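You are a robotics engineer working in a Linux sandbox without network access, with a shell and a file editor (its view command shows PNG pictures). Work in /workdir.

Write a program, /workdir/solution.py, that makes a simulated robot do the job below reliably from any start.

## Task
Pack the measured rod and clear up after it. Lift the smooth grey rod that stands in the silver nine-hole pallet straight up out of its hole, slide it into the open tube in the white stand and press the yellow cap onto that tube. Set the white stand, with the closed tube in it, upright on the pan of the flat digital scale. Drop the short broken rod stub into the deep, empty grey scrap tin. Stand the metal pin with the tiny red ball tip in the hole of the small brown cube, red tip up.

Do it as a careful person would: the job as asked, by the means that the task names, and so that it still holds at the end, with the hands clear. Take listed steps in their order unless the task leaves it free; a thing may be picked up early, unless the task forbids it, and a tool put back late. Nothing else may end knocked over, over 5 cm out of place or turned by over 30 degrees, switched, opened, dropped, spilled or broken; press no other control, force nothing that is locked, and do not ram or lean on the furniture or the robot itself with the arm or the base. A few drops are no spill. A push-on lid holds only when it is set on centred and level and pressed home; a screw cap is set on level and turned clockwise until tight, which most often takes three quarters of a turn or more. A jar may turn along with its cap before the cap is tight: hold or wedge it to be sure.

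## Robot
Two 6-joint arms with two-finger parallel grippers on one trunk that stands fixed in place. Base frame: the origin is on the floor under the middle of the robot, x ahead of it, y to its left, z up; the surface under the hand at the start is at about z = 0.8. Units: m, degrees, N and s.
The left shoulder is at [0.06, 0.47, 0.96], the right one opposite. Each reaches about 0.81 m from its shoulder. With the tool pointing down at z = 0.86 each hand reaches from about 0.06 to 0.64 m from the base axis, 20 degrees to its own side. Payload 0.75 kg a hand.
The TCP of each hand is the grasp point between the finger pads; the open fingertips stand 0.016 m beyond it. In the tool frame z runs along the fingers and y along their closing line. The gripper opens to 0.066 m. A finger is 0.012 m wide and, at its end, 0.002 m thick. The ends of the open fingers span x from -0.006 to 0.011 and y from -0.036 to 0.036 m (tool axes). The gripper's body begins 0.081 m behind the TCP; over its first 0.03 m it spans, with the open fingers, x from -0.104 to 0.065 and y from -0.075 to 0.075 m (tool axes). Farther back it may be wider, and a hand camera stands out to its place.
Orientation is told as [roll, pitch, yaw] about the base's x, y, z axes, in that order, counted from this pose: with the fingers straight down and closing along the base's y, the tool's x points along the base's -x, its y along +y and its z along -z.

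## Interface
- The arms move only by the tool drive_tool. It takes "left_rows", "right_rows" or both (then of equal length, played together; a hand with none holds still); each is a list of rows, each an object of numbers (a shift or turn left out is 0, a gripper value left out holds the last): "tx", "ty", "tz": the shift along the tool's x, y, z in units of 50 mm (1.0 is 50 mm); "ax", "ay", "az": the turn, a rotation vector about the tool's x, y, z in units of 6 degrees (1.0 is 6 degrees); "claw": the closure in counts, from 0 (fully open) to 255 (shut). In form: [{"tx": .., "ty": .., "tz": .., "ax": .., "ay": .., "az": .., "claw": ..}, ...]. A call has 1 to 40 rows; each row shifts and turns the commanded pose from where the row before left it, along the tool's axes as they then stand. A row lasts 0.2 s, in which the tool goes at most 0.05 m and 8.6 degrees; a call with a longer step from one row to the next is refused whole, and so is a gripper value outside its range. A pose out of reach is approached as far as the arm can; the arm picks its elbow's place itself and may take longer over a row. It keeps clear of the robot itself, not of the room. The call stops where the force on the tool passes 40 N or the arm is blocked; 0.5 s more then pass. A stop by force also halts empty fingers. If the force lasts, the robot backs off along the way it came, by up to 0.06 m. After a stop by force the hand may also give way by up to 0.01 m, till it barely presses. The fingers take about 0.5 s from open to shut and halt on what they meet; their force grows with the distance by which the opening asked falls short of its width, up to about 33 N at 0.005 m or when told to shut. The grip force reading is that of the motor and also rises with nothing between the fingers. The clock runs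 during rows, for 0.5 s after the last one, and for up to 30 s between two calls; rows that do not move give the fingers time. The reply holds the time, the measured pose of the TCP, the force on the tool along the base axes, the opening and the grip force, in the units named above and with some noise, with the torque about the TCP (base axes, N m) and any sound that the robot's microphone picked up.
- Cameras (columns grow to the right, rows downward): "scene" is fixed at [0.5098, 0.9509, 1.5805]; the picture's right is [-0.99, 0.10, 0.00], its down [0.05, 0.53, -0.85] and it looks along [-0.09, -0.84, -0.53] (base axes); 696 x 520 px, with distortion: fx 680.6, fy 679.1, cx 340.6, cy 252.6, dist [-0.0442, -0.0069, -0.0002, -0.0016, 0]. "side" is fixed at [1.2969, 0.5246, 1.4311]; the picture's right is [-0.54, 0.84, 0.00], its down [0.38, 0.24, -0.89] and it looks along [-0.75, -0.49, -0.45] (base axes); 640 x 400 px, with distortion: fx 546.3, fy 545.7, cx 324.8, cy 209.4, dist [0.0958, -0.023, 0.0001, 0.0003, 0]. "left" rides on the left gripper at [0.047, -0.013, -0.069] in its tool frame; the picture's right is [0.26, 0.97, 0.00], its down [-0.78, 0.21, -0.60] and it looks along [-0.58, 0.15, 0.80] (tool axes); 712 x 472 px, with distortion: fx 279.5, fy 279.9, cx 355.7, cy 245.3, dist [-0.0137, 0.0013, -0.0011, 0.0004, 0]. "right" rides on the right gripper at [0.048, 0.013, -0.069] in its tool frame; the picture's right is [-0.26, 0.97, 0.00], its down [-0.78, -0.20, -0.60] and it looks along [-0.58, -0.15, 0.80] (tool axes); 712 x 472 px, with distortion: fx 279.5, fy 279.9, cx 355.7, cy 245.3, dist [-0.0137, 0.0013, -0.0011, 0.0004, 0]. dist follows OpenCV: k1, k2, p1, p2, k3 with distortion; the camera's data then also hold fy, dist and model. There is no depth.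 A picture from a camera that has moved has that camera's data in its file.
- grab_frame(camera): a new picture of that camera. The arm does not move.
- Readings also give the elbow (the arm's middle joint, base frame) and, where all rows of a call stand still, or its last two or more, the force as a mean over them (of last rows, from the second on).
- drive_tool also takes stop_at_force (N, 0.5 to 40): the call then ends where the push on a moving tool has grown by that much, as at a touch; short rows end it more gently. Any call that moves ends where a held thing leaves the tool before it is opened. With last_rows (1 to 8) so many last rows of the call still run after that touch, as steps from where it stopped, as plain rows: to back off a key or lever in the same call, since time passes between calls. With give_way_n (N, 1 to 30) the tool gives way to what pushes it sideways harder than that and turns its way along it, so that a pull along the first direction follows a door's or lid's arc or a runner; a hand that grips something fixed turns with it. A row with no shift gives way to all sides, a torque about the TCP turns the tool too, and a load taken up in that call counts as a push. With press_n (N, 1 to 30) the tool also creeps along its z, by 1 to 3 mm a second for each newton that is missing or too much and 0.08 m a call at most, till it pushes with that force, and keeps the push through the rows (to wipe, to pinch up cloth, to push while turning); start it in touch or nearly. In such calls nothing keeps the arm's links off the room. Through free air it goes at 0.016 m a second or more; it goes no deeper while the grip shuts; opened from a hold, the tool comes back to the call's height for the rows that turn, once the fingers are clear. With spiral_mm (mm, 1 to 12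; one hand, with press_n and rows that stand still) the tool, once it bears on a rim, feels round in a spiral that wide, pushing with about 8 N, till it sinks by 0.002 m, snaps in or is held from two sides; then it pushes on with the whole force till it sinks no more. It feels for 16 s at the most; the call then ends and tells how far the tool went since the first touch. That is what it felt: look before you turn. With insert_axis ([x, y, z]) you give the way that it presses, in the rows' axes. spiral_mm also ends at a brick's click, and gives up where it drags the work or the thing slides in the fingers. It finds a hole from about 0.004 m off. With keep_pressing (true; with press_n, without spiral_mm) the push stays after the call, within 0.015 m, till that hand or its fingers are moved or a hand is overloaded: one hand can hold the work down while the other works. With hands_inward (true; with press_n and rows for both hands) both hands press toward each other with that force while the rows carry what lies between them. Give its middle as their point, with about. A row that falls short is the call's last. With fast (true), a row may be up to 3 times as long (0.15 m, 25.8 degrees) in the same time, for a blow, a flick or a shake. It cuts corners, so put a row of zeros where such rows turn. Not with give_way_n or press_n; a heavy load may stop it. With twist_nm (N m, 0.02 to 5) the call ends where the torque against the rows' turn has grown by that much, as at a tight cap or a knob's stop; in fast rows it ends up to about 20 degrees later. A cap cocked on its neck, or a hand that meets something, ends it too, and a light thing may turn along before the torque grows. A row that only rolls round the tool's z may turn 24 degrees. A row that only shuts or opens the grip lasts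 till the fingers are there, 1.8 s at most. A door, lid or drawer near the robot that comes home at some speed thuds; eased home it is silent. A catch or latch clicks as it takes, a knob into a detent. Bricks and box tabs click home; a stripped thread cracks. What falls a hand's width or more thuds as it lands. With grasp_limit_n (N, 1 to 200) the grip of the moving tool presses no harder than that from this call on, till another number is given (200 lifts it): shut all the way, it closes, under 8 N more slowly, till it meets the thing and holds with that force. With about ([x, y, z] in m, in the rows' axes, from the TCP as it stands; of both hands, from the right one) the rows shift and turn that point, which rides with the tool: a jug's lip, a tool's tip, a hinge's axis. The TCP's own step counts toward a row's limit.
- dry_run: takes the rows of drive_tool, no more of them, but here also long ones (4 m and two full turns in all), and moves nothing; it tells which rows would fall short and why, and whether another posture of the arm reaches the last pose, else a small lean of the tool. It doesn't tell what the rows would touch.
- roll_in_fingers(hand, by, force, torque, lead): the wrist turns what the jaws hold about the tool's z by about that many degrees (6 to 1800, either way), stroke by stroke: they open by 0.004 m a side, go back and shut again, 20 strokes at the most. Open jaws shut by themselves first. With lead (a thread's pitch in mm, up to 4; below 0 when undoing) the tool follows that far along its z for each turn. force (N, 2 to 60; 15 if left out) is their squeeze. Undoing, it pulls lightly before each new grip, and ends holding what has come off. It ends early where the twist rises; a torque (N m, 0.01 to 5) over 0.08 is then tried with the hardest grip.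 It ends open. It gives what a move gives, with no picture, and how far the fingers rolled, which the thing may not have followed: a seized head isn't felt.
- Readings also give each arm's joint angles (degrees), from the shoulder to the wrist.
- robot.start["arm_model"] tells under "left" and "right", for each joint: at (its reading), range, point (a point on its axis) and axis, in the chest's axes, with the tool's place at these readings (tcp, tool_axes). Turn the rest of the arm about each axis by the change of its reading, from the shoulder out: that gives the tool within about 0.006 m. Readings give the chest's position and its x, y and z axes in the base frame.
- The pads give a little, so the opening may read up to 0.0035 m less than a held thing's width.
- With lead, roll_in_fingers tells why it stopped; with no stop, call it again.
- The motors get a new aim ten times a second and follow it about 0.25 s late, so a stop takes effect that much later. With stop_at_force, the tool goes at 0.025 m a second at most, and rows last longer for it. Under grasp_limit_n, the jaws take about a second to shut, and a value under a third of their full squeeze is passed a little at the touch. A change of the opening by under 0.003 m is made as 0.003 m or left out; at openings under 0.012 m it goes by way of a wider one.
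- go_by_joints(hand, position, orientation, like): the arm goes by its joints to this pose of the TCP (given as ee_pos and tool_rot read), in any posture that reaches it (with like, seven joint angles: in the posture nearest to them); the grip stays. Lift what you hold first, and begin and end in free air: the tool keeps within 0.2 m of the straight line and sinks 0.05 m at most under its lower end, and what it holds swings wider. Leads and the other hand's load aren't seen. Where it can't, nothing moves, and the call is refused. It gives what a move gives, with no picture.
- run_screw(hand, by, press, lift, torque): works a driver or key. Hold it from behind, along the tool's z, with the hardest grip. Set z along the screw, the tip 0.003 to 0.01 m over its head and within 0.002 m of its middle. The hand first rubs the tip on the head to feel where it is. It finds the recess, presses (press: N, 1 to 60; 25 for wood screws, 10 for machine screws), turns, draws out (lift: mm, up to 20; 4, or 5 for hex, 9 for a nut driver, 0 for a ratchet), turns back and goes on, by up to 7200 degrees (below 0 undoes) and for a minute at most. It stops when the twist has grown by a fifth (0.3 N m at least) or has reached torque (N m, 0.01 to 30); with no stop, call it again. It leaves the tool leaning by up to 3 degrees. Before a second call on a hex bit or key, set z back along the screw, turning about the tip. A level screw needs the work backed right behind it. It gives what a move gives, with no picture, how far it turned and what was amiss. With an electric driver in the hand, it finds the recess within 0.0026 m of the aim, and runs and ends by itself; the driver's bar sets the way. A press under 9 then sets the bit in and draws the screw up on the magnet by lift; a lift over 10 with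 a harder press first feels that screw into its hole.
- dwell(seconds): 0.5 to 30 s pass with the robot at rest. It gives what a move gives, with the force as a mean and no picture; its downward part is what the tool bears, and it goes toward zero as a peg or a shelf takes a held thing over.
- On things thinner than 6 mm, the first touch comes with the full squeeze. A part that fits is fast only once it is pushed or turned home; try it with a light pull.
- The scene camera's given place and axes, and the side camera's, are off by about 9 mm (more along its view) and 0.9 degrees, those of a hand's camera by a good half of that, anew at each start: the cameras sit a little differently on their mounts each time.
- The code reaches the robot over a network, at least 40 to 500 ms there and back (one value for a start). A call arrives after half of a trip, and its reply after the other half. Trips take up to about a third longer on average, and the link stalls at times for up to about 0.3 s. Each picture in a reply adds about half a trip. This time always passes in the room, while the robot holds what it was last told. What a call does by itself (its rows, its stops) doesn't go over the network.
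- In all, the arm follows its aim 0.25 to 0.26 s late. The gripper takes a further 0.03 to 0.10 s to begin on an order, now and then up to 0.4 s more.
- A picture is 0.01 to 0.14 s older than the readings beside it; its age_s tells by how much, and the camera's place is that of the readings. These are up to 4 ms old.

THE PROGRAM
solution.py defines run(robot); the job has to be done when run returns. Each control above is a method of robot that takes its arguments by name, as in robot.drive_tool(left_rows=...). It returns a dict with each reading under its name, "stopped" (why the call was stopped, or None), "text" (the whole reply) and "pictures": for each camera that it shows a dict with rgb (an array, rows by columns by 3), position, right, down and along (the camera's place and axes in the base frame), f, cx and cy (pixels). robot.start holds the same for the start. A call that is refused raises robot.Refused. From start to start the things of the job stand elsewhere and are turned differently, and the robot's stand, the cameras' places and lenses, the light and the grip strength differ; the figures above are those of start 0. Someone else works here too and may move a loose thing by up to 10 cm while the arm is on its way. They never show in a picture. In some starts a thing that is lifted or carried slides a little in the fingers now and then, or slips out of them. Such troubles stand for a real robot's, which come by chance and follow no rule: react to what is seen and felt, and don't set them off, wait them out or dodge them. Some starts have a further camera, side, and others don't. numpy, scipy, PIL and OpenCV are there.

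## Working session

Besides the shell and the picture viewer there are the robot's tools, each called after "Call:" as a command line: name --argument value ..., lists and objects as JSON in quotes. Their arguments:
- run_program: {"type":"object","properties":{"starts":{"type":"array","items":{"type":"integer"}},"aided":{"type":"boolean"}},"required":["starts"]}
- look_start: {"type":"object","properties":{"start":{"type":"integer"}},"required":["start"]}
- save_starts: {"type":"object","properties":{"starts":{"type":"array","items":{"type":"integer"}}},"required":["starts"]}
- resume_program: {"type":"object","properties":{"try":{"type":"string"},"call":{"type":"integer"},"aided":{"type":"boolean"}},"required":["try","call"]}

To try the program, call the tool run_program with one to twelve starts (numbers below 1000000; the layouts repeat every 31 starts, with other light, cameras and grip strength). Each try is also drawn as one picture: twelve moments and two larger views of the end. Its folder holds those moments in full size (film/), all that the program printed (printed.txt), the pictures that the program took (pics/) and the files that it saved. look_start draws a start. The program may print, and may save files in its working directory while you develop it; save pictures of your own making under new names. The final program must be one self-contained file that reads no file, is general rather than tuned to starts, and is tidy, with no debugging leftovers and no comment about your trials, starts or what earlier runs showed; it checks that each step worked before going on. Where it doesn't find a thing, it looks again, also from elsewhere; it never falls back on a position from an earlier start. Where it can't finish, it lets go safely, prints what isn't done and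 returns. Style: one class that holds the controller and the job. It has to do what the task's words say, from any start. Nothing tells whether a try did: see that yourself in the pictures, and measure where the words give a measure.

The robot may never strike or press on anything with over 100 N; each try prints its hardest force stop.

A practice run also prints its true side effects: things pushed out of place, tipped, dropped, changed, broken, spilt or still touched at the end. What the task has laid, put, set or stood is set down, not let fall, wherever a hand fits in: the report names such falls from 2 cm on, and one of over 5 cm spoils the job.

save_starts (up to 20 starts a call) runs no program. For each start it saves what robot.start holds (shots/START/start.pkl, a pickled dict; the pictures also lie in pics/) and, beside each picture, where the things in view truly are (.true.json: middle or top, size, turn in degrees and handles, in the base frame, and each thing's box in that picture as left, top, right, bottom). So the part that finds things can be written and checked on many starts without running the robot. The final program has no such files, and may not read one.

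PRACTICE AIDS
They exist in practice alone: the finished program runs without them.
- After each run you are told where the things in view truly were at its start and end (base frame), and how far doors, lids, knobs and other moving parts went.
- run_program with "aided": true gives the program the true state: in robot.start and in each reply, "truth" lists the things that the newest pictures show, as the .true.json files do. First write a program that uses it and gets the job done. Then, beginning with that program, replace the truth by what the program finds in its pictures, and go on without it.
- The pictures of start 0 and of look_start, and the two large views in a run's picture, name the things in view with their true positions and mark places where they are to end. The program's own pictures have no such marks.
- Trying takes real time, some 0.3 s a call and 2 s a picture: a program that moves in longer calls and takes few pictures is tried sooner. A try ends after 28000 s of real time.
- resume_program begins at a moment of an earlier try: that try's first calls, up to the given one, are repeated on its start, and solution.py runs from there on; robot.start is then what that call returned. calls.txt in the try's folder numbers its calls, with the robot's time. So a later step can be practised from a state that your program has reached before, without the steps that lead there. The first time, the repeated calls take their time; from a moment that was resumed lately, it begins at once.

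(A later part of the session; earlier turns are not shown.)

```bash
cd /workdir/dev; W=170 ./lg 34_131 295 400
```

```text
295 . l 23 [580.6 131.0 120.1] lag [-0.9 -0.5 -7.0] gap 66.0 Fz 7 
296 PIC 80 l stand 1.00 stub 0.90 scale 0.95 
296 < confirm True
297 . l 23 [288.4 432.0 274.2] lag [-1.2 -0.7 2.3] gap 66.0 Fz 5 
297 > scale_in_view
298 < scale_in_view True 
298 > plan stand
298 JOINTS plan stand r 21.5 h g60 rel50 roll0 1s
298 > pick stand 18.0
299 . r 27 [575.2 -88.1 70.7] lag [-0.0 -1.9 -7.5] gap 59.7 Fz 5 
300 PIC 82 r cap 0.71 tube 0.87 stand 0.98 
300 > steer right
301 . r 1 [576.8 -89.8 57.5] lag [2.4 -0.7 -1.6] gap 59.7 Fz 5 miss [0.0 0.5 2.6] rot [-0.2 -0.2 0.3] 
301 > slide right 8
302 . r 1 [577.7 -89.9 54.3] lag [-0.0 -2.0 -5.9] gap 59.7 Fz 5 miss [-0.6 1.2 -5.9] rot [-0.3 0.1 0.2] 
303 . r 3 [577.7 -89.7 49.5] lag [-0.7 -1.9 -5.8] gap 59.7 Fz 6 miss [-0.6 1.1 -1.1] rot [-0.3 0.2 0.2] 
303 < slide 1.1 
304 PIC 83 r cap 0.66!14 tube 0.92 stand 0.88 
304 > slide right 3
305 . r 1 [577.9 -90.2 45.7] lag [-1.0 -1.6 -5.5] gap 59.7 Fz 7 miss [-0.4 1.5 -6.4] rot [-0.4 0.0 0.2] 
306 . r 2 [577.8 -89.0 41.5] lag [-1.6 -2.3 -4.3] gap 59.7 Fz 4 miss [-1.2 0.6 -2.2] rot [0.1 -0.1 0.0] 
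307 . r 1 [577.6 -89.2 40.1] lag [-2.1 -2.4 -4.6] gap 59.7 Fz 5 miss [-0.9 0.6 -0.8] rot [-0.1 -0.2 0.1] 
307 < slide 0.8 
308 . r 0 [577.7 -89.3 40.0] lag [-2.2 -2.3 -4.4] gap 39.8 Fz 5 
309 PIC 84 r stand 0.76 cap 0.72 tube 0.93 | stand in hand [15.4 0.2 43.7] ax [49.7 -0.1]
309 DROP slide stand 10
310 . r 0 [577.5 -89.3 39.9] lag [-2.1 -2.3 -4.3] gap 44.8 Fz -1 
310 > slide right 7
311 . r 1 [576.9 -90.5 39.2] lag [1.2 1.2 22.6] gap 44.8 Fz -8 miss [1.3 0.4 10.9] rot [-0.4 -0.3 0.3] 
312 . r 4 [576.2 -90.6 43.0] lag [2.3 2.1 25.8] gap 44.8 Fz -9 miss [1.9 -0.0 7.1] rot [-0.4 -0.5 0.5] 
313 . r 3 [576.5 -91.0 46.4] lag [2.8 3.2 28.2] gap 44.8 Fz -8 miss [2.0 0.5 3.8] rot [-0.6 -0.6 0.6] 
314 . r 2 [577.3 -89.7 50.2] lag [2.6 2.9 27.4] gap 44.8 Fz -9 miss [0.5 0.1 -0.1] rot [-0.6 -0.5 0.6] 
314 < slide -0.1 
315 . r 0 [577.0 -89.1 50.9] lag [2.9 2.3 26.7] gap 39.7 Fz -3 
315 > slide right 7
316 . r 1 [576.6 -89.1 51.1] lag [3.3 2.4 31.9] gap 39.7 Fz -6 miss [0.3 -0.2 9.7] rot [-0.1 -0.2 0.0] 
317 . r 4 [575.4 -90.3 52.0] lag [4.9 3.7 38.0] gap 39.7 Fz -9 miss [2.1 -0.3 8.8] rot [-0.5 -0.8 0.2] 
318 . r 4 [575.7 -90.3 56.8] lag [5.5 4.4 40.3] gap 39.7 Fz -13 miss [1.9 -0.1 4.0] rot [-0.6 -0.9 0.5] 
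319 . r 2 [576.6 -88.7 60.2] lag [5.5 3.5 40.2] gap 39.7 Fz -14 miss [0.1 -0.6 0.6] rot [-0.6 -0.9 0.5] 
319 < slide 0.6 
320 PIC 85 r cap 0.28 tube 0.79 stand 0.86 | stand in hand [22.8 0.4 51.5] ax [49.0 -0.3]
320 > slide right 3
321 . r 1 [576.8 -87.6 61.2] lag [2.8 0.2 10.8] gap 39.7 Fz -2 miss [-1.0 -0.6 -9.8] rot [0.4 0.2 -0.2] 
322 . r 2 [577.0 -87.8 60.0] lag [2.4 -0.1 9.0] gap 39.7 Fz -2 miss [-0.9 -0.3 -8.6] rot [0.5 0.3 -0.3] 
323 . r 2 [577.1 -87.9 59.3] lag [2.0 -0.5 6.7] gap 39.7 Fz -0 miss [-1.0 -0.1 -8.0] rot [0.6 0.5 -0.3] 
323 < slide 8.0 
323 > release right stand 40
324 . r 1 [577.0 -88.0 58.8] lag [0.9 1.4 7.2] gap 39.7 Fz 0 
325 . r 0 [576.7 -87.6 58.5] lag [1.2 1.0 7.5] gap 59.7 Fz 0 
326 . r 5 [561.5 -86.1 106.1] lag [-1.0 -0.5 21.6] gap 59.7 Fz -5 
326 JOINTS release stand [ 48 42 69 -53 47 77]
326 SETBACK the stand slid down in the fingers.
326 > weigh_stand
326 > relocate scale
326 > confirm scale
327 . r 25 [287.9 -428.3 271.1] lag [-2.2 -2.3 3.7] gap 59.7 Fz 4 
328 . l 23 [580.8 130.1 119.7] lag [-0.9 0.1 -6.9] gap 66.0 Fz 7 
329 PIC 86 l stand 0.98 stub 0.87 scale 0.92 
329 < confirm True
330 . l 23 [288.8 430.1 272.5] lag [-0.3 0.4 2.6] gap 66.0 Fz -0 
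330 > scale_in_view
331 < scale_in_view True 
331 > plan stand
331 JOINTS plan stand r 21.4 h g60 rel50 roll0 1s
331 > pick stand 18.0
332 . r 28 [575.1 -84.9 69.9] lag [-0.3 -4.7 -6.6] gap 59.7 Fz 5 
333 PIC 88 r cap 0.82 tube 0.89 stand 0.97 
333 > steer right
334 . r 1 [575.4 -87.9 59.7] lag [-1.3 -5.5 -6.6] gap 59.7 Fz 4 miss [0.1 0.3 1.2] rot [-0.1 -0.1 0.2] 
334 > slide right 8
335 . r 1 [575.3 -88.9 53.9] lag [-1.3 -3.5 -5.9] gap 59.7 Fz 5 miss [1.0 0.9 -5.1] rot [-0.4 -0.1 0.2] 
336 . r 3 [574.9 -88.4 48.3] lag [-0.9 -3.3 -4.3] gap 59.7 Fz 3 miss [0.9 0.2 0.6] rot [-0.2 -0.3 0.2] 
336 < slide -0.6 
337 PIC 89 r cap 0.68 tube 0.90 stand 0.81 
337 > slide right 3
338 . r 1 [574.5 -89.0 46.8] lag [-0.9 -3.0 -6.5] gap 59.7 Fz 5 miss [1.7 0.2 -7.1] rot [-0.2 -0.2 0.1] 
339 . r 2 [574.0 -89.9 42.0] lag [0.2 -1.3 -4.7] gap 59.7 Fz 6 miss [2.7 0.4 -2.3] rot [-0.4 -0.5 0.4] 
340 . r 2 [574.5 -89.1 37.8] lag [0.5 -0.8 -2.4] gap 59.7 Fz 5 miss [1.8 0.3 1.9] rot [-0.6 -0.7 0.5] 
340 < slide -1.9 
341 . r 0 [574.7 -88.8 38.0] lag [0.3 -1.1 -2.5] gap 39.8 Fz 6 
342 PIC 90 r stand 0.72 cap 0.71!13 tube 0.94 | stand in hand [11.9 0.9 43.5] ax [49.2 -0.8]
342 > slide right 7
343 . r 1 [574.4 -88.9 38.1] lag [3.0 1.0 23.6] gap 39.8 Fz -8 miss [0.3 -0.2 20.0] rot [0.1 -0.5 0.1] 
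344 . r 4 [573.7 -89.2 38.4] lag [3.9 1.3 30.3] gap 39.8 Fz -12 miss [1.0 -0.5 19.7] rot [-0.1 -1.0 0.4] 
345 . r 4 [572.7 -90.4 39.4] lag [5.5 2.8 36.3] gap 39.8 Fz -13 miss [2.7 -0.4 18.7] rot [-0.4 -1.5 0.7] 
346 . r 4 [573.2 -90.6 42.5] lag [6.2 4.0 40.2] gap 39.8 Fz -14 miss [2.4 0.2 15.6] rot [-0.7 -1.6 0.7] 
347 . r 4 [574.5 -89.7 50.0] lag [5.8 4.1 39.7] gap 39.8 Fz -14 miss [0.9 0.4 8.0] rot [-0.7 -1.4 0.7] 
347 < slide 8.0 
347 SETBACK the stand did not come up.
347 > weigh_stand
348 . r 37 [428.4 14.2 73.4] lag [1.5 -1.6 1.8] gap 39.8 Fz 2 
348 > steer right
349 . r 2 [424.6 12.5 55.3] lag [0.6 -1.6 1.4] gap 39.8 Fz 2 miss [0.4 0.1 0.2] rot [-0.1 -0.4 -0.2] 
349 > slide right 5
350 . r 1 [424.7 11.6 49.4] lag [1.7 -0.9 2.6] gap 39.8 Fz 2 miss [0.9 0.8 -6.0] rot [0.0 -0.5 -0.3] 
351 . r 3 [425.2 12.2 48.5] lag [1.2 -0.9 -1.3] gap 39.8 Fz 5 miss [0.1 0.7 -5.1] rot [-0.1 -0.2 -0.5] 
352 . r 3 [425.8 12.9 46.2] lag [0.4 -1.2 -3.0] gap 39.8 Fz 5 miss [-0.8 0.6 -2.7] rot [-0.2 0.1 -0.5] 
353 . r 2 [426.1 12.8 43.8] lag [-0.4 -1.2 -2.8] gap 39.8 Fz 6 miss [-1.0 0.9 -0.3] rot [-0.2 0.0 -0.7] 
353 < slide 0.3 
353 > slide right 2
354 . r 1 [426.2 12.8 41.9] lag [-0.5 -1.3 -3.4] gap 39.8 Fz 6 miss [-1.0 1.0 -18.4] rot [-0.2 0.0 -0.7] 
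355 . r 2 [426.4 13.2 41.4] lag [-1.5 -1.7 -4.9] gap 39.8 Fz 6 miss [-1.5 0.8 -17.9] rot [-0.3 0.1 -0.5] 
356 . r 2 [426.5 13.3 39.4] lag [-2.5 -2.1 -4.9] gap 39.8 Fz 6 miss [-1.7 0.8 -15.9] rot [-0.4 0.2 -0.5] 
357 . r 2 [426.6 13.4 39.1] lag [-3.6 -2.5 -6.7] gap 39.8 Fz 6 miss [-1.8 0.8 -15.7] rot [-0.6 0.7 -0.6] 
358 . r 2 [426.7 13.5 39.0] lag [-4.6 -2.9 -8.6] gap 39.8 Fz 7 miss [-1.9 0.7 -15.6] rot [-0.7 0.9 -0.7] 
359 . r 2 [426.7 13.5 39.0] lag [-5.6 -3.3 -10.6] gap 39.8 Fz 9 miss [-1.9 0.7 -15.6] rot [-0.9 1.1 -0.8] 
359 < slide 15.6 
359 > release right stand 50
360 . r 1 [427.1 14.1 39.0] lag [1.0 0.1 6.2] gap 39.8 Fz 1 
361 . r 0 [427.0 14.1 39.1] lag [1.1 0.1 6.1] gap 59.8 Fz -0 
362 . r 6 [424.4 -3.8 98.9] lag [2.6 -3.6 19.9] gap 59.8 Fz -7 
362 JOINTS release stand [ 41 34 85 60 41 -91]
363 PIC 91 r scale 0.78 tin 0.81 cap 0.84 tube 0.93 stand 0.96 
363 > relocate scale
363 > confirm scale
364 . r 25 [286.6 -430.0 272.4] lag [0.1 -1.1 0.5] gap 59.8 Fz 4 
365 . l 23 [581.1 128.3 120.9] lag [-1.2 1.9 -8.1] gap 66.0 Fz 6 
366 PIC 92 l stub 0.95 scale 0.95 
366 < confirm True
367 . l 23 [288.1 429.7 274.3] lag [0.2 1.6 0.6] gap 66.0 Fz 3 
367 > scale_in_view
368 < scale_in_view True 
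368 > plan stand
368 JOINTS plan stand l 12.4 h g60 rel35 roll-0 1s
368 > pick stand 18.0
369 . l 25 [427.6 55.4 73.7] lag [-1.5 1.0 -8.6] gap 60.0 Fz 5 
370 PIC 94 l pallet 0.53 scale 0.83 cube 0.73 cap 0.97!14 tube 0.87 pin 0.44 stand 0.97 
370 > steer left
371 . l 2 [428.1 56.4 58.2] lag [-2.0 2.0 -8.0] gap 60.0 Fz 5 miss [-0.1 0.6 2.0] rot [-0.2 -0.1 0.2] 
371 > slide left 8
372 . l 1 [427.7 56.9 53.7] lag [-2.0 1.5 -8.3] gap 60.0 Fz 5 miss [0.6 0.5 -5.1] rot [-0.1 -0.2 0.1] 
373 . l 3 [427.5 57.0 49.5] lag [-1.4 1.4 -8.1] gap 60.0 Fz 5 miss [0.8 0.5 -0.8] rot [-0.1 -0.4 0.2] 
373 < slide 0.8 
374 PIC 95 l pallet 0.56 cube 0.88 cap 1.00 tube 0.74 pin 0.50 stub 0.94 stand 0.93 
374 > slide left 3
375 . l 1 [427.5 56.9 46.1] lag [-1.6 2.0 -8.5] gap 60.0 Fz 5 miss [1.3 0.4 -7.0] rot [-0.5 -0.5 -0.0] 
376 . l 2 [427.0 57.4 40.3] lag [-0.3 1.2 -5.7] gap 60.0 Fz 5 miss [2.1 0.4 -1.2] rot [-0.6 -0.8 0.2] 
377 . l 1 [426.7 57.3 38.8] lag [0.9 0.7 -5.2] gap 60.0 Fz 4 miss [2.2 0.6 0.3] rot [-0.7 -0.9 0.2] 
377 < slide -0.3 
378 . l 0 [427.3 56.5 39.0] lag [0.4 1.5 -5.4] gap 39.8 Fz 5 
379 PIC 96 l pallet 0.84!28 stand 0.90 cube 1.00 cap 0.91!22 tube 0.81 pin 0.67 | stand in hand [8.3 0.5 42.3] ax [34.2 -0.6]
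379 > slide left 7
380 . l 1 [427.2 57.2 39.0] lag [4.1 -1.5 18.4] gap 39.8 Fz -10 miss [0.6 0.0 19.8] rot [-0.1 -0.5 0.1] 
381 . l 4 [425.4 58.3 39.5] lag [6.0 -3.0 24.9] gap 39.8 Fz -13 miss [2.8 0.3 19.3] rot [-0.6 -0.9 0.2] 
382 . l 4 [424.6 59.0 41.0] lag [8.0 -4.7 30.4] gap 39.8 Fz -15 miss [3.9 0.3 17.8] rot [-1.1 -1.4 0.4] 
383 . l 4 [426.1 57.5 49.2] lag [8.0 -4.4 29.3] gap 39.8 Fz -14 miss [1.8 0.5 9.7] rot [-1.2 -1.4 0.3] 
384 . l 4 [427.5 56.6 55.9] lag [7.3 -4.0 29.6] gap 39.8 Fz -14 miss [0.1 0.3 2.9] rot [-1.2 -1.4 0.4] 
385 . l 2 [428.2 56.8 58.9] lag [6.7 -4.2 28.9] gap 39.8 Fz -14 miss [-0.3 -0.4 -0.1] rot [-1.2 -1.4 0.3] 
385 < slide -0.1 
386 PIC 97 l pallet 0.36 scale 0.99 cap 0.91 tube 0.82 pin 0.54 stand 0.90 | stand in hand [8.2 0.5 42.2] ax [34.0 -0.5]
386 < pick left cpu 1.6
386 JOINTS pick stand [-40 35 84 -36 47 73]
387 . l 22 [606.0 77.9 83.5] lag [2.2 0.7 1.0] gap 39.8 Fz 2 
388 PIC 98 l cap 0.79!26 tube 0.86!22 stand 0.91 | stand in hand [10.6 0.3 42.4] ax [37.7 -0.6]
388 > scale_in_view
389 < scale_in_view True 
389 > steer left 3
390 . l 1 [602.6 79.9 60.4] lag [3.0 -4.4 38.2] gap 39.8 Fz -9 miss [2.0 0.3 13.9] rot [0.3 -1.2 -0.4] 
391 STOPPED stopped in row 3 (left hand): the force on the tool passed its limit at 40 N (the readings are from after the stop); the commanded pose is now the measured on
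391 . l 2 [602.5 80.3 60.1] lag [0.0 0.0 0.0] gap 39.8 Fz -1 miss [2.2 0.2 14.2] rot [0.2 -1.0 -0.2] 
391 > slide left 5
391 < slide -2.2 
391 > slide left 3
392 . l 1 [602.8 79.2 59.3] lag [-1.5 1.9 -9.2] gap 39.8 Fz 5 miss [0.9 0.8 -11.1] rot [0.1 -0.5 -0.1] 
393 . l 2 [602.9 79.2 58.0] lag [-0.9 2.1 -10.9] gap 39.8 Fz 6 miss [0.8 0.8 -9.8] rot [0.1 -0.5 -0.1] 
394 . l 2 [603.1 79.1 58.0] lag [-0.4 2.2 -13.9] gap 39.8 Fz 7 miss [0.5 0.8 -9.8] rot [0.0 -0.4 -0.2] 
395 . l 2 [604.0 78.4 58.0] lag [-0.8 3.1 -16.9] gap 39.8 Fz 8 miss [-0.7 0.7 -9.9] rot [0.0 -0.2 -0.2] 
396 . l 2 [604.6 78.1 57.8] lag [-1.5 4.0 -19.7] gap 39.8 Fz 10 miss [-1.6 0.6 -9.8] rot [-0.1 0.1 -0.2] 
396 < slide 9.8 
396 > release left stand 65
397 . l 1 [604.6 77.9 57.9] lag [1.1 -0.7 7.3] gap 39.8 Fz 1 
398 . l 0 [605.1 77.8 58.4] lag [0.7 -0.5 6.8] gap 59.8 Fz -0 
399 . l 8 [586.5 88.7 146.6] lag [0.6 -2.8 23.2] gap 59.8 Fz -10 
399 JOINTS release stand [-38 39 61 7 43 -11]
400 PIC 100 l scale 1.00 cap 0.96 tube 0.86 stand 0.96 
400 > scrap_stub
400 > plan stub
400 JOINTS plan stub l 9.4 h18 g30 rel50 roll0 1s
400 > pick stub 5
400 DROP displaced stub [-43.0 9.8 0.0]
```

```bash
cd /workdir; cat src/50_move.py
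```

```text
    # ------------------------------------------------------------ moving

    def joints(self, hand):
        return backward(self.links[hand], read_pose(self.reply, hand))

    def gap(self, hand):
        return 1000 * self.reply[hand + "_finger_gap"]

    def joints_for(self, hand, pose, least_bend=20 * DEG):
        """The readings at which a hand truly has a pose."""
        arm = self.nodes[hand + " arm"]
        as_read = invert(self.nodes[hand + " base"].pose @ arm.pose) @ pose @ invert(self.nodes[hand].pose)
        return backward(self.links[hand], as_read, least_bend) - arm.offsets

    def aim_at(self, hand, pose):
        """Note a new command, and how it winds up the joints."""
        change = backward(self.links[hand], pose) - backward(self.links[hand], self.command[hand])
        self.windup[hand] = np.clip(self.windup[hand] + change, -STICK, STICK)
        self.command[hand] = pose

    def drive(self, hand, aims, gap=None):
        """Command a hand through poses, as the robot reads them; gap also sets the fingers."""
        poses = [self.command[hand]]
        for aim in aims:
            origin = poses[-1]
            step = to_step(invert(origin) @ aim)
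            count = 1 + int(max(length(step[:3]) / 48, length(step[3:]) / (8.3 * DEG)))
            poses += [origin @ from_step(step * (index + 1) / count) for index in range(count)]
        poses = poses[1:] + poses[-1:]
        for begin in range(0, len(poses), 40):
            rows = []
            for pose in poses[begin:begin + 40]:
                row = to_step(invert(self.command[hand]) @ pose) / np.repeat([50, 6 * DEG], 3)
                rows.append(dict(zip(("tx", "ty", "tz", "ax", "ay", "az"), row.tolist())))
                self.aim_at(hand, pose)
            if gap is not None:
                rows[len(rows) // 3]["claw"] = round(255 * (1 - min(gap, OPEN) / OPEN))
            began = self.reply["t"]
            self.reply = self.robot.drive_tool(**{hand + "_rows": rows})
            self.windup[hand] *= np.exp(-np.clip(self.reply["t"] - began - 0.2 * (len(rows) - 2), 0.5, 3) / CREEP)
            self.assume({hand: self.joints(hand)})
            self.snapped |= "snap" in self.reply.get("heard", "")
            if self.reply["stopped"]:
                self.command[hand], self.windup[hand] = read_pose(self.reply, hand), SAG.copy()
                break
        for name in self.riders(hand)[:1]:
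            if self.gap(hand) < SHAPES[name].width - 5:
                self.attach(name, None)
                self.nodes[name].known = False
                self.drive(hand, [], OPENINGS[name])
                raise RuntimeError(f"the {name} slipped out of the fingers")
        return not self.reply["stopped"]

    def follow(self, hand, path, gap=None, afresh=False):
        """Drive through joint readings, leading each joint by what its friction holds back."""
        last, windup = self.joints(hand), self.windup[hand]
        if afresh:
            lead = -SAG - LOAD_SAG * ("stand" in self.riders(hand))
        else:
            lead = backward(self.links[hand], self.command[hand]) - last - windup
        aims = []
        for joints in path:
            eagerness = np.minimum(np.abs(joints - last) / NOTICE, 1)
            windup = windup + (np.sign(joints - last) * STICK - windup) * eagerness
            aims.append(forward(self.links[hand], joints + lead + windup)[0])
            last = joints
        return self.drive(hand, aims, gap)

    def line(self, start, end, stride):
        """Poses along the straight way between two others."""
        step = to_step(invert(start) @ end)
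        count = int(np.ceil(max(length(step[:3]) / stride, length(step[3:]) / (5 * DEG)) - 1e-6))
        return [start @ from_step(step * (index + 1) / count) for index in range(count)]

    def glide(self, hand, goal, gap=None, stride=12):
        path = self.line(self.pose(hand), goal, stride)
        return self.follow(hand, [self.joints_for(hand, pose) for pose in path], gap)

    def miss(self, hand, goal, point):
        """The way from a point of the hand to where the pose goal would put it."""
        return carry(goal, point) - carry(self.pose(hand), point)

    def steer(self, hand, goal, point=PAD, within=1.2):
        """Correct the hand until the readings show it at a pose nearby."""
        for _ in range(8):
            step = to_step(invert(self.pose(hand)) @ goal)
            if length(self.miss(hand, goal, point) * [1, 1, 0.5]) < within and length(step[3:]) < 1.2 * DEG:
                return True
            if not self.glide(hand, self.pose(hand) @ from_step(step * (1 if length(step[:3]) > 4 else 0.8))):
                break
        return False

    def nudge(self, hand, move):
        """Shift the command without turning it, in short rows, which the arm follows most evenly."""
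        shares = np.linspace(0, 1, 2 + int(length(move) / 2))[1:]
        return self.drive(hand, [shift(*share * move) @ self.command[hand] for share in shares])

    def slide(self, hand, goal, way, stride, point=PAD, give=20.0, within=0.5):
        """Move a point of the hand along a line to its goal, a stride at a time.

        Ends there, or where the command has gone on by give while the hand stays. Gives the distance left.
        """
        left = least = self.miss(hand, goal, point) @ way
        owed, begun = 0.0, False
        while left > within and owed < give:
            ahead = np.clip(0.8 * left, 0.8, stride)
            if begun:
                moved = self.nudge(hand, ahead * way + 0.55 * (self.miss(hand, goal, point) - left * way))
            else:
                moved = begun = self.glide(hand, shift(*min(ahead, 4) * way) @ self.pose(hand))
            left = self.miss(hand, goal, point) @ way
            least, owed = (left, 0.0) if left < least - 0.5 * max(ahead, owed) else (least, owed + ahead)
            if not moved or "snap" in self.reply.get("heard", ""):
                break
        return left

    def rise(self, hand, height):
        return self.slide(hand, shift(z=height + 2) @ self.pose(hand), UP, 7, give=30, within=2) < 4

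    def relax(self, hand):
        """Take the push off whatever the hand bears on."""
        self.drive(hand, [forward(self.links[hand], self.joints(hand) - SAG)[0]])
        self.windup[hand] = np.zeros(6)

    def relief(self, hand):
        """A map, in cm, of the heights that a hand and its load have to keep."""
        heights = np.full((120, 200), 45.0 if self.riders(hand) else CRUISE)
        points = self.skin(self.others(hand))
        np.maximum.at(heights, tuple((points[:, :2] // 10 + [20, 100]).astype(int).T), points[:, 2] + 25)
        heights = cv2.dilate(heights, cv2.getStructuringElement(cv2.MORPH_ELLIPSE, (9, 9)))
        return lambda places: heights[tuple((places[:, :2] // 10 + [20, 100]).astype(int).T)]

    def travel(self, hand, goal, gap=None):
        """Go to a pose by way of a level at which the hand and its load pass over everything."""
        palm = [(x, y, -81) for x in np.linspace(-104, 65, 5) for y in np.linspace(-75, 75, 5)]
        bulk = np.vstack([body.points for body in fingers(OPEN) + PALM] + [palm, self.skin(self.riders(hand), hand)])
        start, arm, relief = self.pose(hand), self.nodes[hand + " arm"], self.relief(hand)
        here, there = self.joints_for(hand, start), self.joints_for(hand, goal)
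        count = 2 + int(max(np.abs(there - here).max() / (6 * DEG), length((goal - start)[:3, 3]) / 35))
        poses = [self.pose(hand + " base") @ arm.pose @ forward(self.links[hand], joints + arm.offsets)[0]
                 for joints in np.linspace(here, there, count)]
        if "stand" in self.riders(hand):
            # The stand is kept upright all the way.
            ups = np.linspace(start[2, :3], goal[2, :3], count)
            poses = [pose @ turn(*np.cross(up, pose[2, :3])) for pose, up in zip(poses, ups)]
        level = max(pose[2, 3] + (relief(points := carry(pose, bulk)) - points[:, 2]).max() for pose in poses)
        poses = [shift(z=max(0, level - pose[2, 3])) @ pose for pose in poses]
        bend = min(42 * DEG, here[2] - 12 * DEG, there[2] - 12 * DEG)
        path = self.line(start, poses[0], 25) + poses + poses[-1:] + self.line(poses[-1], goal, 22)
        return self.follow(hand, paced([here] + [self.joints_for(hand, pose, bend) for pose in path]), gap, afresh=True)

    def park(self, hand):
        side = np.sign(self.links[hand][0, 1])
        rest = shift(290, 430 * side, 270) @ pointing(0, 0)
        for _ in range(3):
            if length((rest - self.pose(hand))[:3, 3]) > 40:
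                self.travel(hand, rest)

    def go(self, hand, goal, gap=None):
        """Travel to a pose, with the other hand out of the way."""
        self.park(HANDS[1 - HANDS.index(hand)])
        require(any(self.travel(hand, goal, gap) for _ in range(6)), f"the {hand} arm was stopped on its way")

    # ------------------------------------------------------------ choosing poses

    def skin(self, names, origin=None):
        """Points on the surfaces of things."""
        return np.vstack([np.zeros((0, 3))] + [carry(self.pose(name, origin), SHAPES[name].skin) for name in names])

    def crowding(self, pose, gap, obstacles):
        """A cost that grows as a hand comes near the bench, the walls or points of other things."""
        near = carry(invert(pose), obstacles)
        near = near[(np.abs(near[:, :2]) < [130, 100]).all(1) & (near[:, 2] < 40)]
        cost = 0.0
        for bodies, margin in ((fingers(gap), 3), (PALM, 6)):
            corners = carry(pose, np.vstack([body.points for body in bodies]))
            room = min([outside(body.planes, near).min(initial=99) for body in bodies]
                       + [2 * corners[:, 2].min(), 590 - np.abs(corners[:, 1]).max(), corners[:, 0].min() - 175])
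            if room <= margin - 4:
                return np.inf
            cost += 4 * np.exp((margin - room) / (1.5 * margin)) + TIGHT * (room < margin)
        return cost

    def viewpoints(self, hand, point, distance):
        """Poses, with their costs, from which a hand's camera sees a point clear of the fingers and their load."""
        sight_line = unit(np.array([0.45 if self.riders(hand) else 0.0, -0.45, 1.0]))
        back = shift(*-carry(self.pose(hand + " camera", hand), distance * sight_line))
        obstacles, load, relief = self.skin(self.others(hand)), self.skin(self.riders(hand), hand), self.relief(hand)
        views = []
        for heading in np.arange(-180, 180, 30) * DEG:
            for lean in np.array([-25, -10, 5, 20, 40]) * DEG:
                pose = shift(*point) @ pointing(heading, lean) @ back
                cost = strain(self.joints_for(hand, pose)) + 2 * lean ** 2
                if cost < 5 and (relief(points := carry(pose, load)) < points[:, 2]).all():
                    views.append((cost + self.crowding(shift(z=-25) @ pose, OPEN + 30, obstacles), pose))
        return [view for view in views if view[0] < 5]

    # ------------------------------------------------------------ searching

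    def lookers(self):
        """The hands whose cameras may go and look; while one carries a thing, the other stays out of its way."""
        return [hand for hand in HANDS if self.riders(hand)] or HANDS

    def look_from(self, hand, pose, *watched):
        self.go(hand, pose, None if self.riders(hand) else OPEN)
        return self.look(hand, *watched)

    def look_at(self, point, distance, earlier=(), watched=(), hands=None, along=np.zeros(3)):
        """A list with one picture of a point, if any can be had: from a new side, and best along a line."""
        views = []
        for hand in hands or self.lookers():
            for cost, pose in self.viewpoints(hand, point, distance):
                camera = pose @ self.nodes[hand + " camera"].pose
                cost += sum(4 * np.exp(-length(camera[:3, 3] - old.eye) / 70) for old in earlier)
                cost -= 10 * abs(unit(camera[:3, 3] - point) @ along)
                cost -= sum(6 * self.marks_in_sight(self.lenses[hand], name, invert(camera) @ self.pose(name))[1]
                            for name in watched)
                views.append((cost + length((pose - self.pose(hand))[:3, 3]) / 400, hand, pose))
        return [self.look_from(*min(views, key=first)[1:], *watched)] if views else []

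    def confirm(self, name, along=np.zeros(3)):
        """Look from up to three sides for a thing about where the model has it. Gives the picture that shows it."""
        pictures = []
        for distance in (210, 240, 290):
            pictures += self.look_at(self.middle(name), distance, pictures, [name], along=along)
            if pictures and name in pictures[-1].seen:
                return pictures[-1]
        return None

    def sweep(self, name):
        """Yields pictures, each of which uncovers the most of the places that a thing may have got to."""
        cells = np.array([[*place, self.support(place) + 5] for place in grid(*map(np.arange, *WORK_AREA, (20, 20)))])
        odds = np.exp(-length(cells[:, :2] - self.middle(name)[:2]) / 80)
        views = []
        for hand, place in itertools.product(self.lookers(), grid(*map(np.linspace, *WORK_AREA, (5, 8)), 0)):
            for cost, pose in self.viewpoints(hand, place, 290 - 50 * self.searches[name]):
                lens, bench = self.lenses[hand], invert(pose @ self.nodes[hand + " camera"].pose)
                points = carry(bench, cells)
                sharpness = np.minimum(330 / length(points), 1) ** 5
                gain = sharpness * in_sight(lens, points, self.blockers(lens, name, bench))
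                views.append(Record(hand=hand, pose=pose, gain=gain, liking=np.exp(-0.05 * cost)))
        while views:
            view = max(views, key=lambda each: each.liking * each.gain @ odds)
            odds *= 1 - 0.7 * view.gain
            views = [other for other in views if length((other.pose - view.pose)[:3, 3]) > 70]
            yield self.look_from(view.hand, view.pose)

    def search(self, name):
        """Look for a thing around its last place, and on all over the bench; check a find from close by."""
        require(self.searches[name] < 2, f"the {name} was not found")
        sweep, pictures = self.sweep(name), []
        for count in (4, 3, 4, 5, 0):
            self.nodes[name].known = False
            pictures += itertools.islice(sweep, count)
            if self.find(pictures, name):
                close = []
                for distance in (190, 220, 250):
                    close += self.look_at(self.middle(name), distance, close, [name])
                    if sum(picture.fits[name].match - 0.5 for picture in close if name in picture.fits) > 0.52:
                        return
                pictures += close
        self.nodes[name].known = False
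        self.searches[name] += 1
        raise RuntimeError(f"the {name} was not found")

    def need(self, *names):
        """Search for those of the things, and of the ones that carry them, whose places aren't known."""
        for name in names:
            for each in self.lineage(name):
                if not self.nodes[each].known:
                    self.search(each)

    def relocate(self, name):
        """Look for a thing that a picture failed to show: where it should be, with its carrier, and on its own."""
        carrier = self.lineage(name)[0]
        if self.confirm(name):
            return
        if carrier != name and not self.confirm(carrier):
            self.search(carrier)
            if self.confirm(name):
                return
        self.search(name)

    def shows(self, picture, name):
        """Whether a picture bears out a thing's place; a weak match needs its carrier not to be missing."""
        carrier = self.lineage(name)[0]
        missing = carrier in picture.fits and carrier not in picture.seen
        return name in picture.seen and (picture.fits[name].match > 0.75 or not missing)

    def approach(self, hand, name, pose, gap=None):
        """Go to a pose (a function of the model) near a thing, and make sure that the thing is still there."""
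        self.go(hand, pose(), gap)
        if not self.shows(self.look(hand, name, *self.riders(hand)[:1]), name):
            before = self.top(name)
            self.relocate(name)
            require(length(self.top(name) - before) < 15, f"the {name} has been moved")
            self.go(hand, pose(), gap)

    def watch(self, hand, name):
        """Look again at a thing that a hand is close to, and at what the hand holds."""
        held = self.riders(hand)[:1]
        fits = self.look(hand, name, *held).fits
        for each in [name] + held:
            matches = [fits[part].match for part in self.lineage(each) if part in fits]
            require(max(matches, default=1) > 0.4, f"the {each} is not where it was")

    def novelty(self, hand, pose, name):
        """How much a picture of a thing from a pose would tell about the arm."""
        arm = self.nodes[hand + " arm"]
        present, arm.joints = arm.joints, self.joints_for(hand, pose)
        steps = self.relative(hand + " camera", name)[1] / spread(0.4, 0.6, 0.2, 0.1)[:, None]
        arm.joints = present
        return np.linalg.slogdet(np.eye(6) + steps @ self.covariance @ steps.T)[1]

    def calibrate(self, hand, names, distances):
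        """Look at things from the postures that tell most about the arm's and the camera's errors."""
        pictures = []
        for distance in distances:
            views = [(self.novelty(hand, pose, name) - 0.5 * cost, pose) for name in names if self.nodes[name].known
                     for cost, pose in self.viewpoints(hand, self.top(name), distance)]
            if views:
                self.go(hand, max(views, key=first)[1], OPEN)
                pictures.append(self.look(hand))
        return pictures

    def survey(self):
        """Find the pallet, calibrate the right arm on it, find the other things and calibrate the left arm."""
        pictures = []
        for place in SURVEY:
            new = self.look_at([*place, 0], 340, hands=["right"])
            pictures += new
            if new and "pallet" not in self.known() and self.find(new, "pallet"):
                pictures += self.calibrate("right", ["pallet"], (260, 260, 240))
        self.need("pallet")
        for name in SHAPES:
            if name not in self.known():
                self.find(pictures, name)
        pictures += self.calibrate("right", ["pallet", "stand", "cube"], (190, 190, 170))
        self.need("scale")
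        pictures += self.look_at(self.top("scale"), 330, hands=["left"])
        self.album = pictures + self.calibrate("left", ["scale", "tin"], (280, 240, 200))
        self.homes = {name: self.middle(name) for name in self.known()}
```

```bash
cd /workdir; cat src/10_base.py src/20_shapes.py
```

```text
"""Pack the measured rod and clear up after it.

The program keeps one model of the bench: a tree of poses (arm bases, joint offsets, hands, cameras
and things) with a common covariance. Every picture of a hand camera corrects that model, by fitting
the outlines of the things to the edges in the picture. So the arms are calibrated while the things
are found, and what a hand holds is measured in the fingers before it is put anywhere.

Lengths are in mm, with z counted from the bench top. Angles are in radians unless marked DEG.
"""
import copy
import itertools
from types import SimpleNamespace as Record

import cv2
import numpy as np
from scipy import fft
from scipy.spatial import ConvexHull, KDTree
from scipy.spatial.transform import Rotation

DEG = np.pi / 180
HANDS = ("right", "left")
BENCH_TOP = np.array([0.0, 0.0, 800.0])
UP = np.array([0.0, 0.0, 1.0])


def first(entry):
    return entry[0]


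def require(condition, setback):
    if not condition:
        raise RuntimeError(setback)


# ---------------------------------------------------------------- poses

def frame(rotation, position=(0, 0, 0)):
    pose = np.eye(4)
    pose[:3, :3], pose[:3, 3] = rotation, position
    return pose


def shift(x=0.0, y=0.0, z=0.0):
    return frame(np.eye(3), (x, y, z))


def turn(x=0.0, y=0.0, z=0.0):
    """The pose that turns by a rotation vector."""
    return frame(cv2.Rodrigues(np.array([x, y, z], float))[0])


def invert(pose):
    return frame(pose[:3, :3].T, -pose[:3, :3].T @ pose[:3, 3])


def carry(pose, points):
    return np.asarray(points) @ pose[:3, :3].T + pose[:3, 3]


def to_step(pose):
    """A pose as six numbers: its shift and its rotation vector."""
    return np.concatenate([pose[:3, 3], Rotation.from_matrix(pose[:3, :3]).as_rotvec()])


def from_step(step):
    return shift(*step[:3]) @ turn(*step[3:])


def adjoint(pose):
    """Takes a small step in a pose's own axes to the same step in its parent's axes."""
    result = np.zeros((6, 6))
    result[:3, :3] = result[3:, 3:] = pose[:3, :3]
    result[:3, 3:] = np.cross(pose[:3, 3], pose[:3, :3].T).T
    return result


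def length(vectors):
    return np.linalg.norm(vectors, axis=-1)


def unit(vectors):
    return vectors / (np.linalg.norm(vectors, axis=-1, keepdims=True) + 1e-12)


def direction(start, end):
    return unit((end - start)[:3, 3])


def tilt(pose):
    """The angle between a thing's axis and the vertical."""
    return np.arccos(np.clip(pose[2, 2], -1, 1))


def lies(pose):
    return abs(pose[2, 2]) < 0.3


def stands(pose):
    return abs(pose[2, 2]) > 0.997


def pointing(heading, lean):
    """A hand that points down, with its fingers swung out by lean toward heading."""
    return turn(z=heading) @ turn(y=np.pi - lean)


def spread(across, up, tip, spin):
    """Standard deviations of a pose, from mm and degrees."""
    return np.array([across, across, up, tip * DEG, tip * DEG, spin * DEG])


def grid(*ticks):
    """All combinations of the ticks, as rows."""
    return np.stack(np.meshgrid(*ticks, indexing="ij"), -1).reshape(-1, len(ticks))


# ---------------------------------------------------------------- arms

JOINT_AXES = np.eye(3)[[2, 1, 1, 2, 1, 2]]
JOINT_LOW = np.array([-120, -60, 38, -110, 14, -168]) * DEG
JOINT_HIGH = np.array([120, 68, 150, 110, 116, 168]) * DEG


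def read_pose(reply, hand):
    rotation = Rotation.from_euler("xyz", reply[hand + "_tool_rot"], degrees=True).as_matrix()
    return frame(rotation, 1000 * np.array(reply[hand + "_ee_pos"]) - BENCH_TOP) @ turn(y=np.pi)


def read_camera(shot):
    axes = np.array([shot["right"], shot["down"], shot["along"]]).T
    return frame(Rotation.from_matrix(axes).as_matrix(), 1000 * np.array(shot["position"]) - BENCH_TOP)


def read_links(start, hand):
    """The shifts that lead to each of an arm's six joints, and from the last one to the TCP."""
    model = start["arm_model"][hand]
    shoulder, elbow, wrist = 1000 * np.array(model["point"])[[1, 3, 5]]
    swing = np.array(model["axis"][0]) * model["at"][0] * DEG
    links = np.zeros((7, 3))
    links[0] = shoulder + 1000 * np.array(start["chest position"]) - BENCH_TOP
    links[2] = (elbow - shoulder) @ (turn(*swing) @ turn(y=model["at"][1] * DEG))[:3, :3] * [1, 0, 1]
    links[3, 2] = length(wrist - elbow)
    links[6, 2] = length(1000 * np.array(model["tcp"]) - wrist)
    return links


def forward(links, joints):
    """The pose of the TCP, and the step that each joint gives it."""
    pose, steps = np.eye(4), []
    for link, axis, angle in zip(links, JOINT_AXES, joints):
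        pose = pose @ shift(*link) @ turn(*axis * angle)
        steps.append(adjoint(pose)[:, 3:] @ axis)
    return pose @ shift(*links[6]), np.array(steps).T


def backward(links, pose, least_bend=0.0):
    """The joint angles for a pose of the TCP; the arm is stretched toward one out of reach."""
    x, y, z = pose[:3, 3] - links[6, 2] * pose[:3, 2] - links[0]
    upper, fore, crank = length(links[2]), links[3, 2], np.arctan2(links[2, 0], links[2, 2])
    stretch = (x * x + y * y + z * z - upper ** 2 - fore ** 2) / (2 * upper * fore)
    bend = np.arccos(np.clip(stretch, -1, np.cos(least_bend)))
    waist, elbow = np.arctan2(y, x), bend + crank
    shoulder = np.arctan2(np.hypot(x, y), z) - np.arctan2(fore * np.sin(bend), upper + fore * np.cos(bend)) - crank
    wrist = turn(y=-shoulder - elbow) @ turn(z=-waist) @ pose
    return np.array([waist, shoulder, elbow, np.arctan2(wrist[1, 2], wrist[0, 2]), tilt(wrist),
                     np.arctan2(wrist[2, 1], -wrist[2, 0])])


def paced(postures):
    """A path of postures, slowed down where the arm is stretched: its friction reads as a large force there."""
    path = []
    for last, joints in zip(postures, postures[1:]):
        pace = max((min(last[2], joints[2]) - 38 * DEG) / 7, 1 * DEG)
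        path += list(np.linspace(last, joints, 2 + int(abs(joints[2] - last[2]) / pace))[1:])
    return path


def strain(joints):
    """How awkward a posture is; infinite outside the joints' working range."""
    room = np.minimum(joints - JOINT_LOW, JOINT_HIGH - joints)
    if room.min() < 0:
        return np.inf
    return 3 * np.exp(-room / (8 * DEG)).sum() + joints[3] ** 2 + 0.1 * joints[5] ** 2


def clumsiness(joints):
    """The same for fine work, which a stretched arm does badly."""
    return strain(joints) + (max(0, 85 - joints[2] / DEG) / 18) ** 2


# ---------------------------------------------------------------- shapes

# A tint weighs red, green and blue so that the inside of an outline comes out above its outside.
ANY = np.zeros(3)
BRIGHT = np.ones(3) / 3
DARK = -BRIGHT
YELLOW = np.array([0.5, 0.5, -1.0])
BROWN = np.array([1.0, 0.0, -1.0])
RED = np.array([1.0, -0.6, -0.4])

PALLET_TOP, PALLET_HOLE_FLOOR, PALLET_PITCH = 64.0, 44.0, 42.0
PALLET_HOLES = [(PALLET_PITCH * i, PALLET_PITCH * j) for i in (-1, 0, 1) for j in (-1, 0, 1)]
STAND_TOP, TUBE_TOP, TUBE_FLOOR = 40.0, 94.2, 9.5
CUBE_TOP, CUBE_FLOOR = 40.0, 8.0
SCALE_TOP, TIN_TOP, TIN_FLOOR = 18.0, 75.5, 4.0
ROD_LENGTH, PIN_LENGTH, STUB_LENGTH = 100.0, 88.0, 30.0
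CAP_HEIGHT, CAP_HOME = 28.2, 87.0
PAN = shift(18, 0, SCALE_TOP)


def circle(radius, x=0.0, y=0.0, z=0.0, count=48):
    angles = np.arange(count) * 2 * np.pi / count
    return np.c_[x + radius * np.cos(angles), y + radius * np.sin(angles), np.full(count, z)]


def plate(half_x, half_y, radius, z):
    """A rectangle with round corners."""
    arc = circle(radius, z=z, count=24)
    corners = [(1, 1), (-1, 1), (-1, -1), (1, -1)]
    return np.vstack([np.roll(arc, -6 * i, 0)[:7] + [x * (half_x - radius), y * (half_y - radius), 0]
                      for i, (x, y) in enumerate(corners)])


def block(half_x, half_y, height, radius):
    """A box with round edges."""
    angles = np.linspace(0, 1.5, 5)
    return np.vstack([plate(half_x - inset, half_y - inset, radius - inset, z)
                      for inset, rise in zip(radius * (1 - np.cos(angles)), radius * (1 - np.sin(angles)))
                      for z in (rise, height - rise)])


def lathe(*profile):
    return np.vstack([circle(radius, z=z) for radius, z in profile])


def face(points, tint, group=0, rim=False, facing=1):
    """A flat outline that faces along the thing's z, against it or (0) all ways; of a rim, only the near side counts.

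    Each group of outlines weighs alike in a match.
    """
    return Record(points=points, tint=tint, group=group, above=-np.inf, planes=None, rim=rim, facing=facing)


def solid(points, tint, group=0, above=-np.inf):
    """A convex body, whose silhouette counts from the height above on."""
    normals = np.vstack([circle(1, count=16), UP, -UP])
    return Record(points=points, tint=tint, group=group, above=above, rim=False,
                  planes=np.c_[normals, (points @ normals.T).max(0)])


def outside(planes, points):
    """About how far points lie outside a convex body."""
    return (planes[:, :3] @ points.T - planes[:, 3:]).max(0)


def shape(top, period, *parts, mouth=0.0, blur=0.3, slack=0.2, pale=False):
    """A thing with its top face at the height top. It looks the same every period degrees (0: round).

    Its edges are seen within blur pixels and slack mm; polished metal mirrors its surroundings and needs more.
    The silhouette of a pale thing may be washed out.
    """
    skin = []
    solids = [part for part in parts if part.planes is not None]
    for part in solids:
        ticks = [np.linspace(low, high, 2 * int((high - low) / 14) + 3)
                 for low, high in zip(part.points.min(0), part.points.max(0))]
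        points = grid(*ticks)
        skin.append(points[(np.abs(outside(part.planes, points) + 1) < 2.5) & (length(points[:, :2]) >= mouth)])
    mouths = [solid(lathe((mouth, top - 1), (mouth, top)), ANY)] if mouth else []
    return Record(top=top, period=period, parts=parts, solids=solids, skin=np.vstack(skin), mouths=mouths,
                  blur=blur, slack=slack, pale=pale, width=np.ptp(solids[0].points[:, 1]))


RUBY = solid(lathe(*[(2.8 * np.sin(a), 85.5 - 2.8 * np.cos(a)) for a in np.linspace(0.05, 3.1, 11)]), RED, 1)
STAND_BODY = block(70, 19.85, STAND_TOP, 2.8)
SPARE_HOLES = [face(circle(10.5, x, 0, STAND_TOP), DARK, 1) for x in (-50, 50)]
SHAPES = {
    "pallet": shape(PALLET_TOP, 180,
                    solid(np.vstack([plate(72, 72, 16, z) for z in (10, PALLET_TOP - 1)]), ANY, above=np.inf),
                    face(plate(72, 72, 16, 63.9), BRIGHT),
                    *[face(circle(9.1, x, y, 64.1), DARK, 1) for x, y in PALLET_HOLES],
                    *[face(circle(4.2, x, y, 64), DARK, 1) for x in (-21, 21) for y in (-61, 61)]),
    "scale": shape(SCALE_TOP, 360,
                   solid(np.vstack([plate(109, 84, 19, z) for z in (4, SCALE_TOP - 1)]), ANY, above=np.inf),
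                   face(plate(109.1, 84.15, 19, 17.3), BRIGHT),
                   face(circle(9.5, -86.4, -55, 19.1), DARK, 1)),
    "stand": shape(STAND_TOP, 180, solid(STAND_BODY, BRIGHT, above=8), *SPARE_HOLES),
    "cube": shape(CUBE_TOP, 90,
                  solid(block(19.75, 19.75, CUBE_TOP, 2.75), BROWN, above=8),
                  face(circle(5.95, z=CUBE_TOP), DARK, 1)),
    "tin": shape(TIN_TOP, 0,
                 solid(lathe((39.8, 0), (42.1, TIN_TOP)), ANY),
                 face(circle(40.1, z=TIN_TOP), DARK, 1), mouth=38),
    "cap": shape(CAP_HEIGHT, 0,
                 solid(lathe((12.35, 0), (12.35, CAP_HEIGHT - 1), (11.35, CAP_HEIGHT)), YELLOW),
                 face(circle(11.35, z=CAP_HEIGHT), ANY, 1, rim=True),
                 face(circle(9.7), DARK, 1, facing=-1)),
    "tube": shape(TUBE_TOP, 0,
                  solid(lathe((9.5, STAND_TOP), (9.5, TUBE_TOP)), ANY, above=45),
                  face(circle(6.55, z=TUBE_TOP), DARK, 1), pale=True),
    "rod": shape(ROD_LENGTH, 0,
                 solid(lathe((5, 0), (5, ROD_LENGTH)), ANY),
                 face(circle(5, z=ROD_LENGTH), BRIGHT, 1, rim=True), blur=0.8),
    "pin": shape(PIN_LENGTH, 0, solid(lathe((5, 0), (5, 70), (1.5, 77)), ANY), RUBY, blur=0.8),
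    "stub": shape(STUB_LENGTH, 0,
                  solid(lathe((5.85, 0), (5.85, STUB_LENGTH)), ANY),
                  face(circle(5.85, z=STUB_LENGTH), ANY, 1), blur=0.5),
}
# How things look where they have fallen or been put, by the height of what they rest on. A polished thing on the
# dark bench mirrors it in its flanks, and seems slimmer; the stand is no brighter than the scale.
LOOKS = {
    ("rod", 0): shape(ROD_LENGTH, 0, solid(lathe((3.7, 0), (3.7, ROD_LENGTH)), BRIGHT), blur=0.8, slack=0.8),
    ("pin", 0): shape(PIN_LENGTH, 0, solid(lathe((3.7, 0), (3.7, 70), (1.5, 77)), BRIGHT), RUBY, blur=0.8, slack=0.8),
    ("stub", 0): shape(STUB_LENGTH, 0, solid(lathe((4.4, 1), (4.4, STUB_LENGTH - 1)), BRIGHT), blur=0.8, slack=0.8),
    ("stub", TIN_FLOOR): shape(STUB_LENGTH, 0, solid(lathe((5.85, 0), (5.85, STUB_LENGTH)), DARK), blur=0.8, slack=0.6),
    ("stand", SCALE_TOP): shape(STAND_TOP, 180, solid(STAND_BODY, ANY, above=8), *SPARE_HOLES, pale=True),
}
# The shank of the held pin mirrors the dark fingers, and stands out against its cone.
HELD_PIN = shape(PIN_LENGTH, 0, SHAPES["pin"].parts[0], solid(RUBY.points, ANY, 1),
                 face(circle(5, z=70), BRIGHT, 3, rim=True, facing=0), blur=0.8, slack=0.3)


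def resting(name, rest, floor):
    """The pose of a thing on a level, with its middle over the origin; rest turns it onto the side that is down."""
    lowest = min(carry(rest, SHAPES[name].solids[0].points)[:, 2].min(), 0)
    return shift(*-rest[:2, 2] * SHAPES[name].top / 2, floor - lowest) @ rest


def hull(*sections):
    """A convex body through rectangles (z, x from, x to, y from, y to)."""
    corners = np.array([(x, y, z) for z, *sides in sections for x in sides[:2] for y in sides[2:]], float)
    return Record(points=corners, planes=np.unique(ConvexHull(corners).equations.round(6), axis=0) * [1, 1, 1, -1])


def carry_planes(pose, planes):
    normals = planes[:, :3] @ pose[:3, :3].T
    return np.c_[normals, planes[:, 3] + normals @ pose[:3, 3]]


FINGER = [hull((16, -4, 8.5, 0, 3), (-33, -14, 20, 2, 21)),
          hull((-33, -14, 20, 2, 21), (-45, -20, 31, 3, 25), (-60, -25, 33, 3, 28), (-81, -25, 33, 3, 28))]
PALM = [hull((-81, -104, 65, -75, 75), (-140, -104, 65, -75, 75), (-220, -45, 45, -45, 45)),
        hull((-66, 38, 62, -30, 30), (-81, 33, 65, -30, 30))]


def fingers(gap):
    """The bodies of both fingers in the tool's axes."""
    sides = [np.diag([1, side, 1, 1]) @ shift(y=gap / 2) for side in (1, -1)]
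    return [Record(points=carry(side, body.points), planes=carry_planes(side, body.planes))
            for side in sides for body in FINGER]
```

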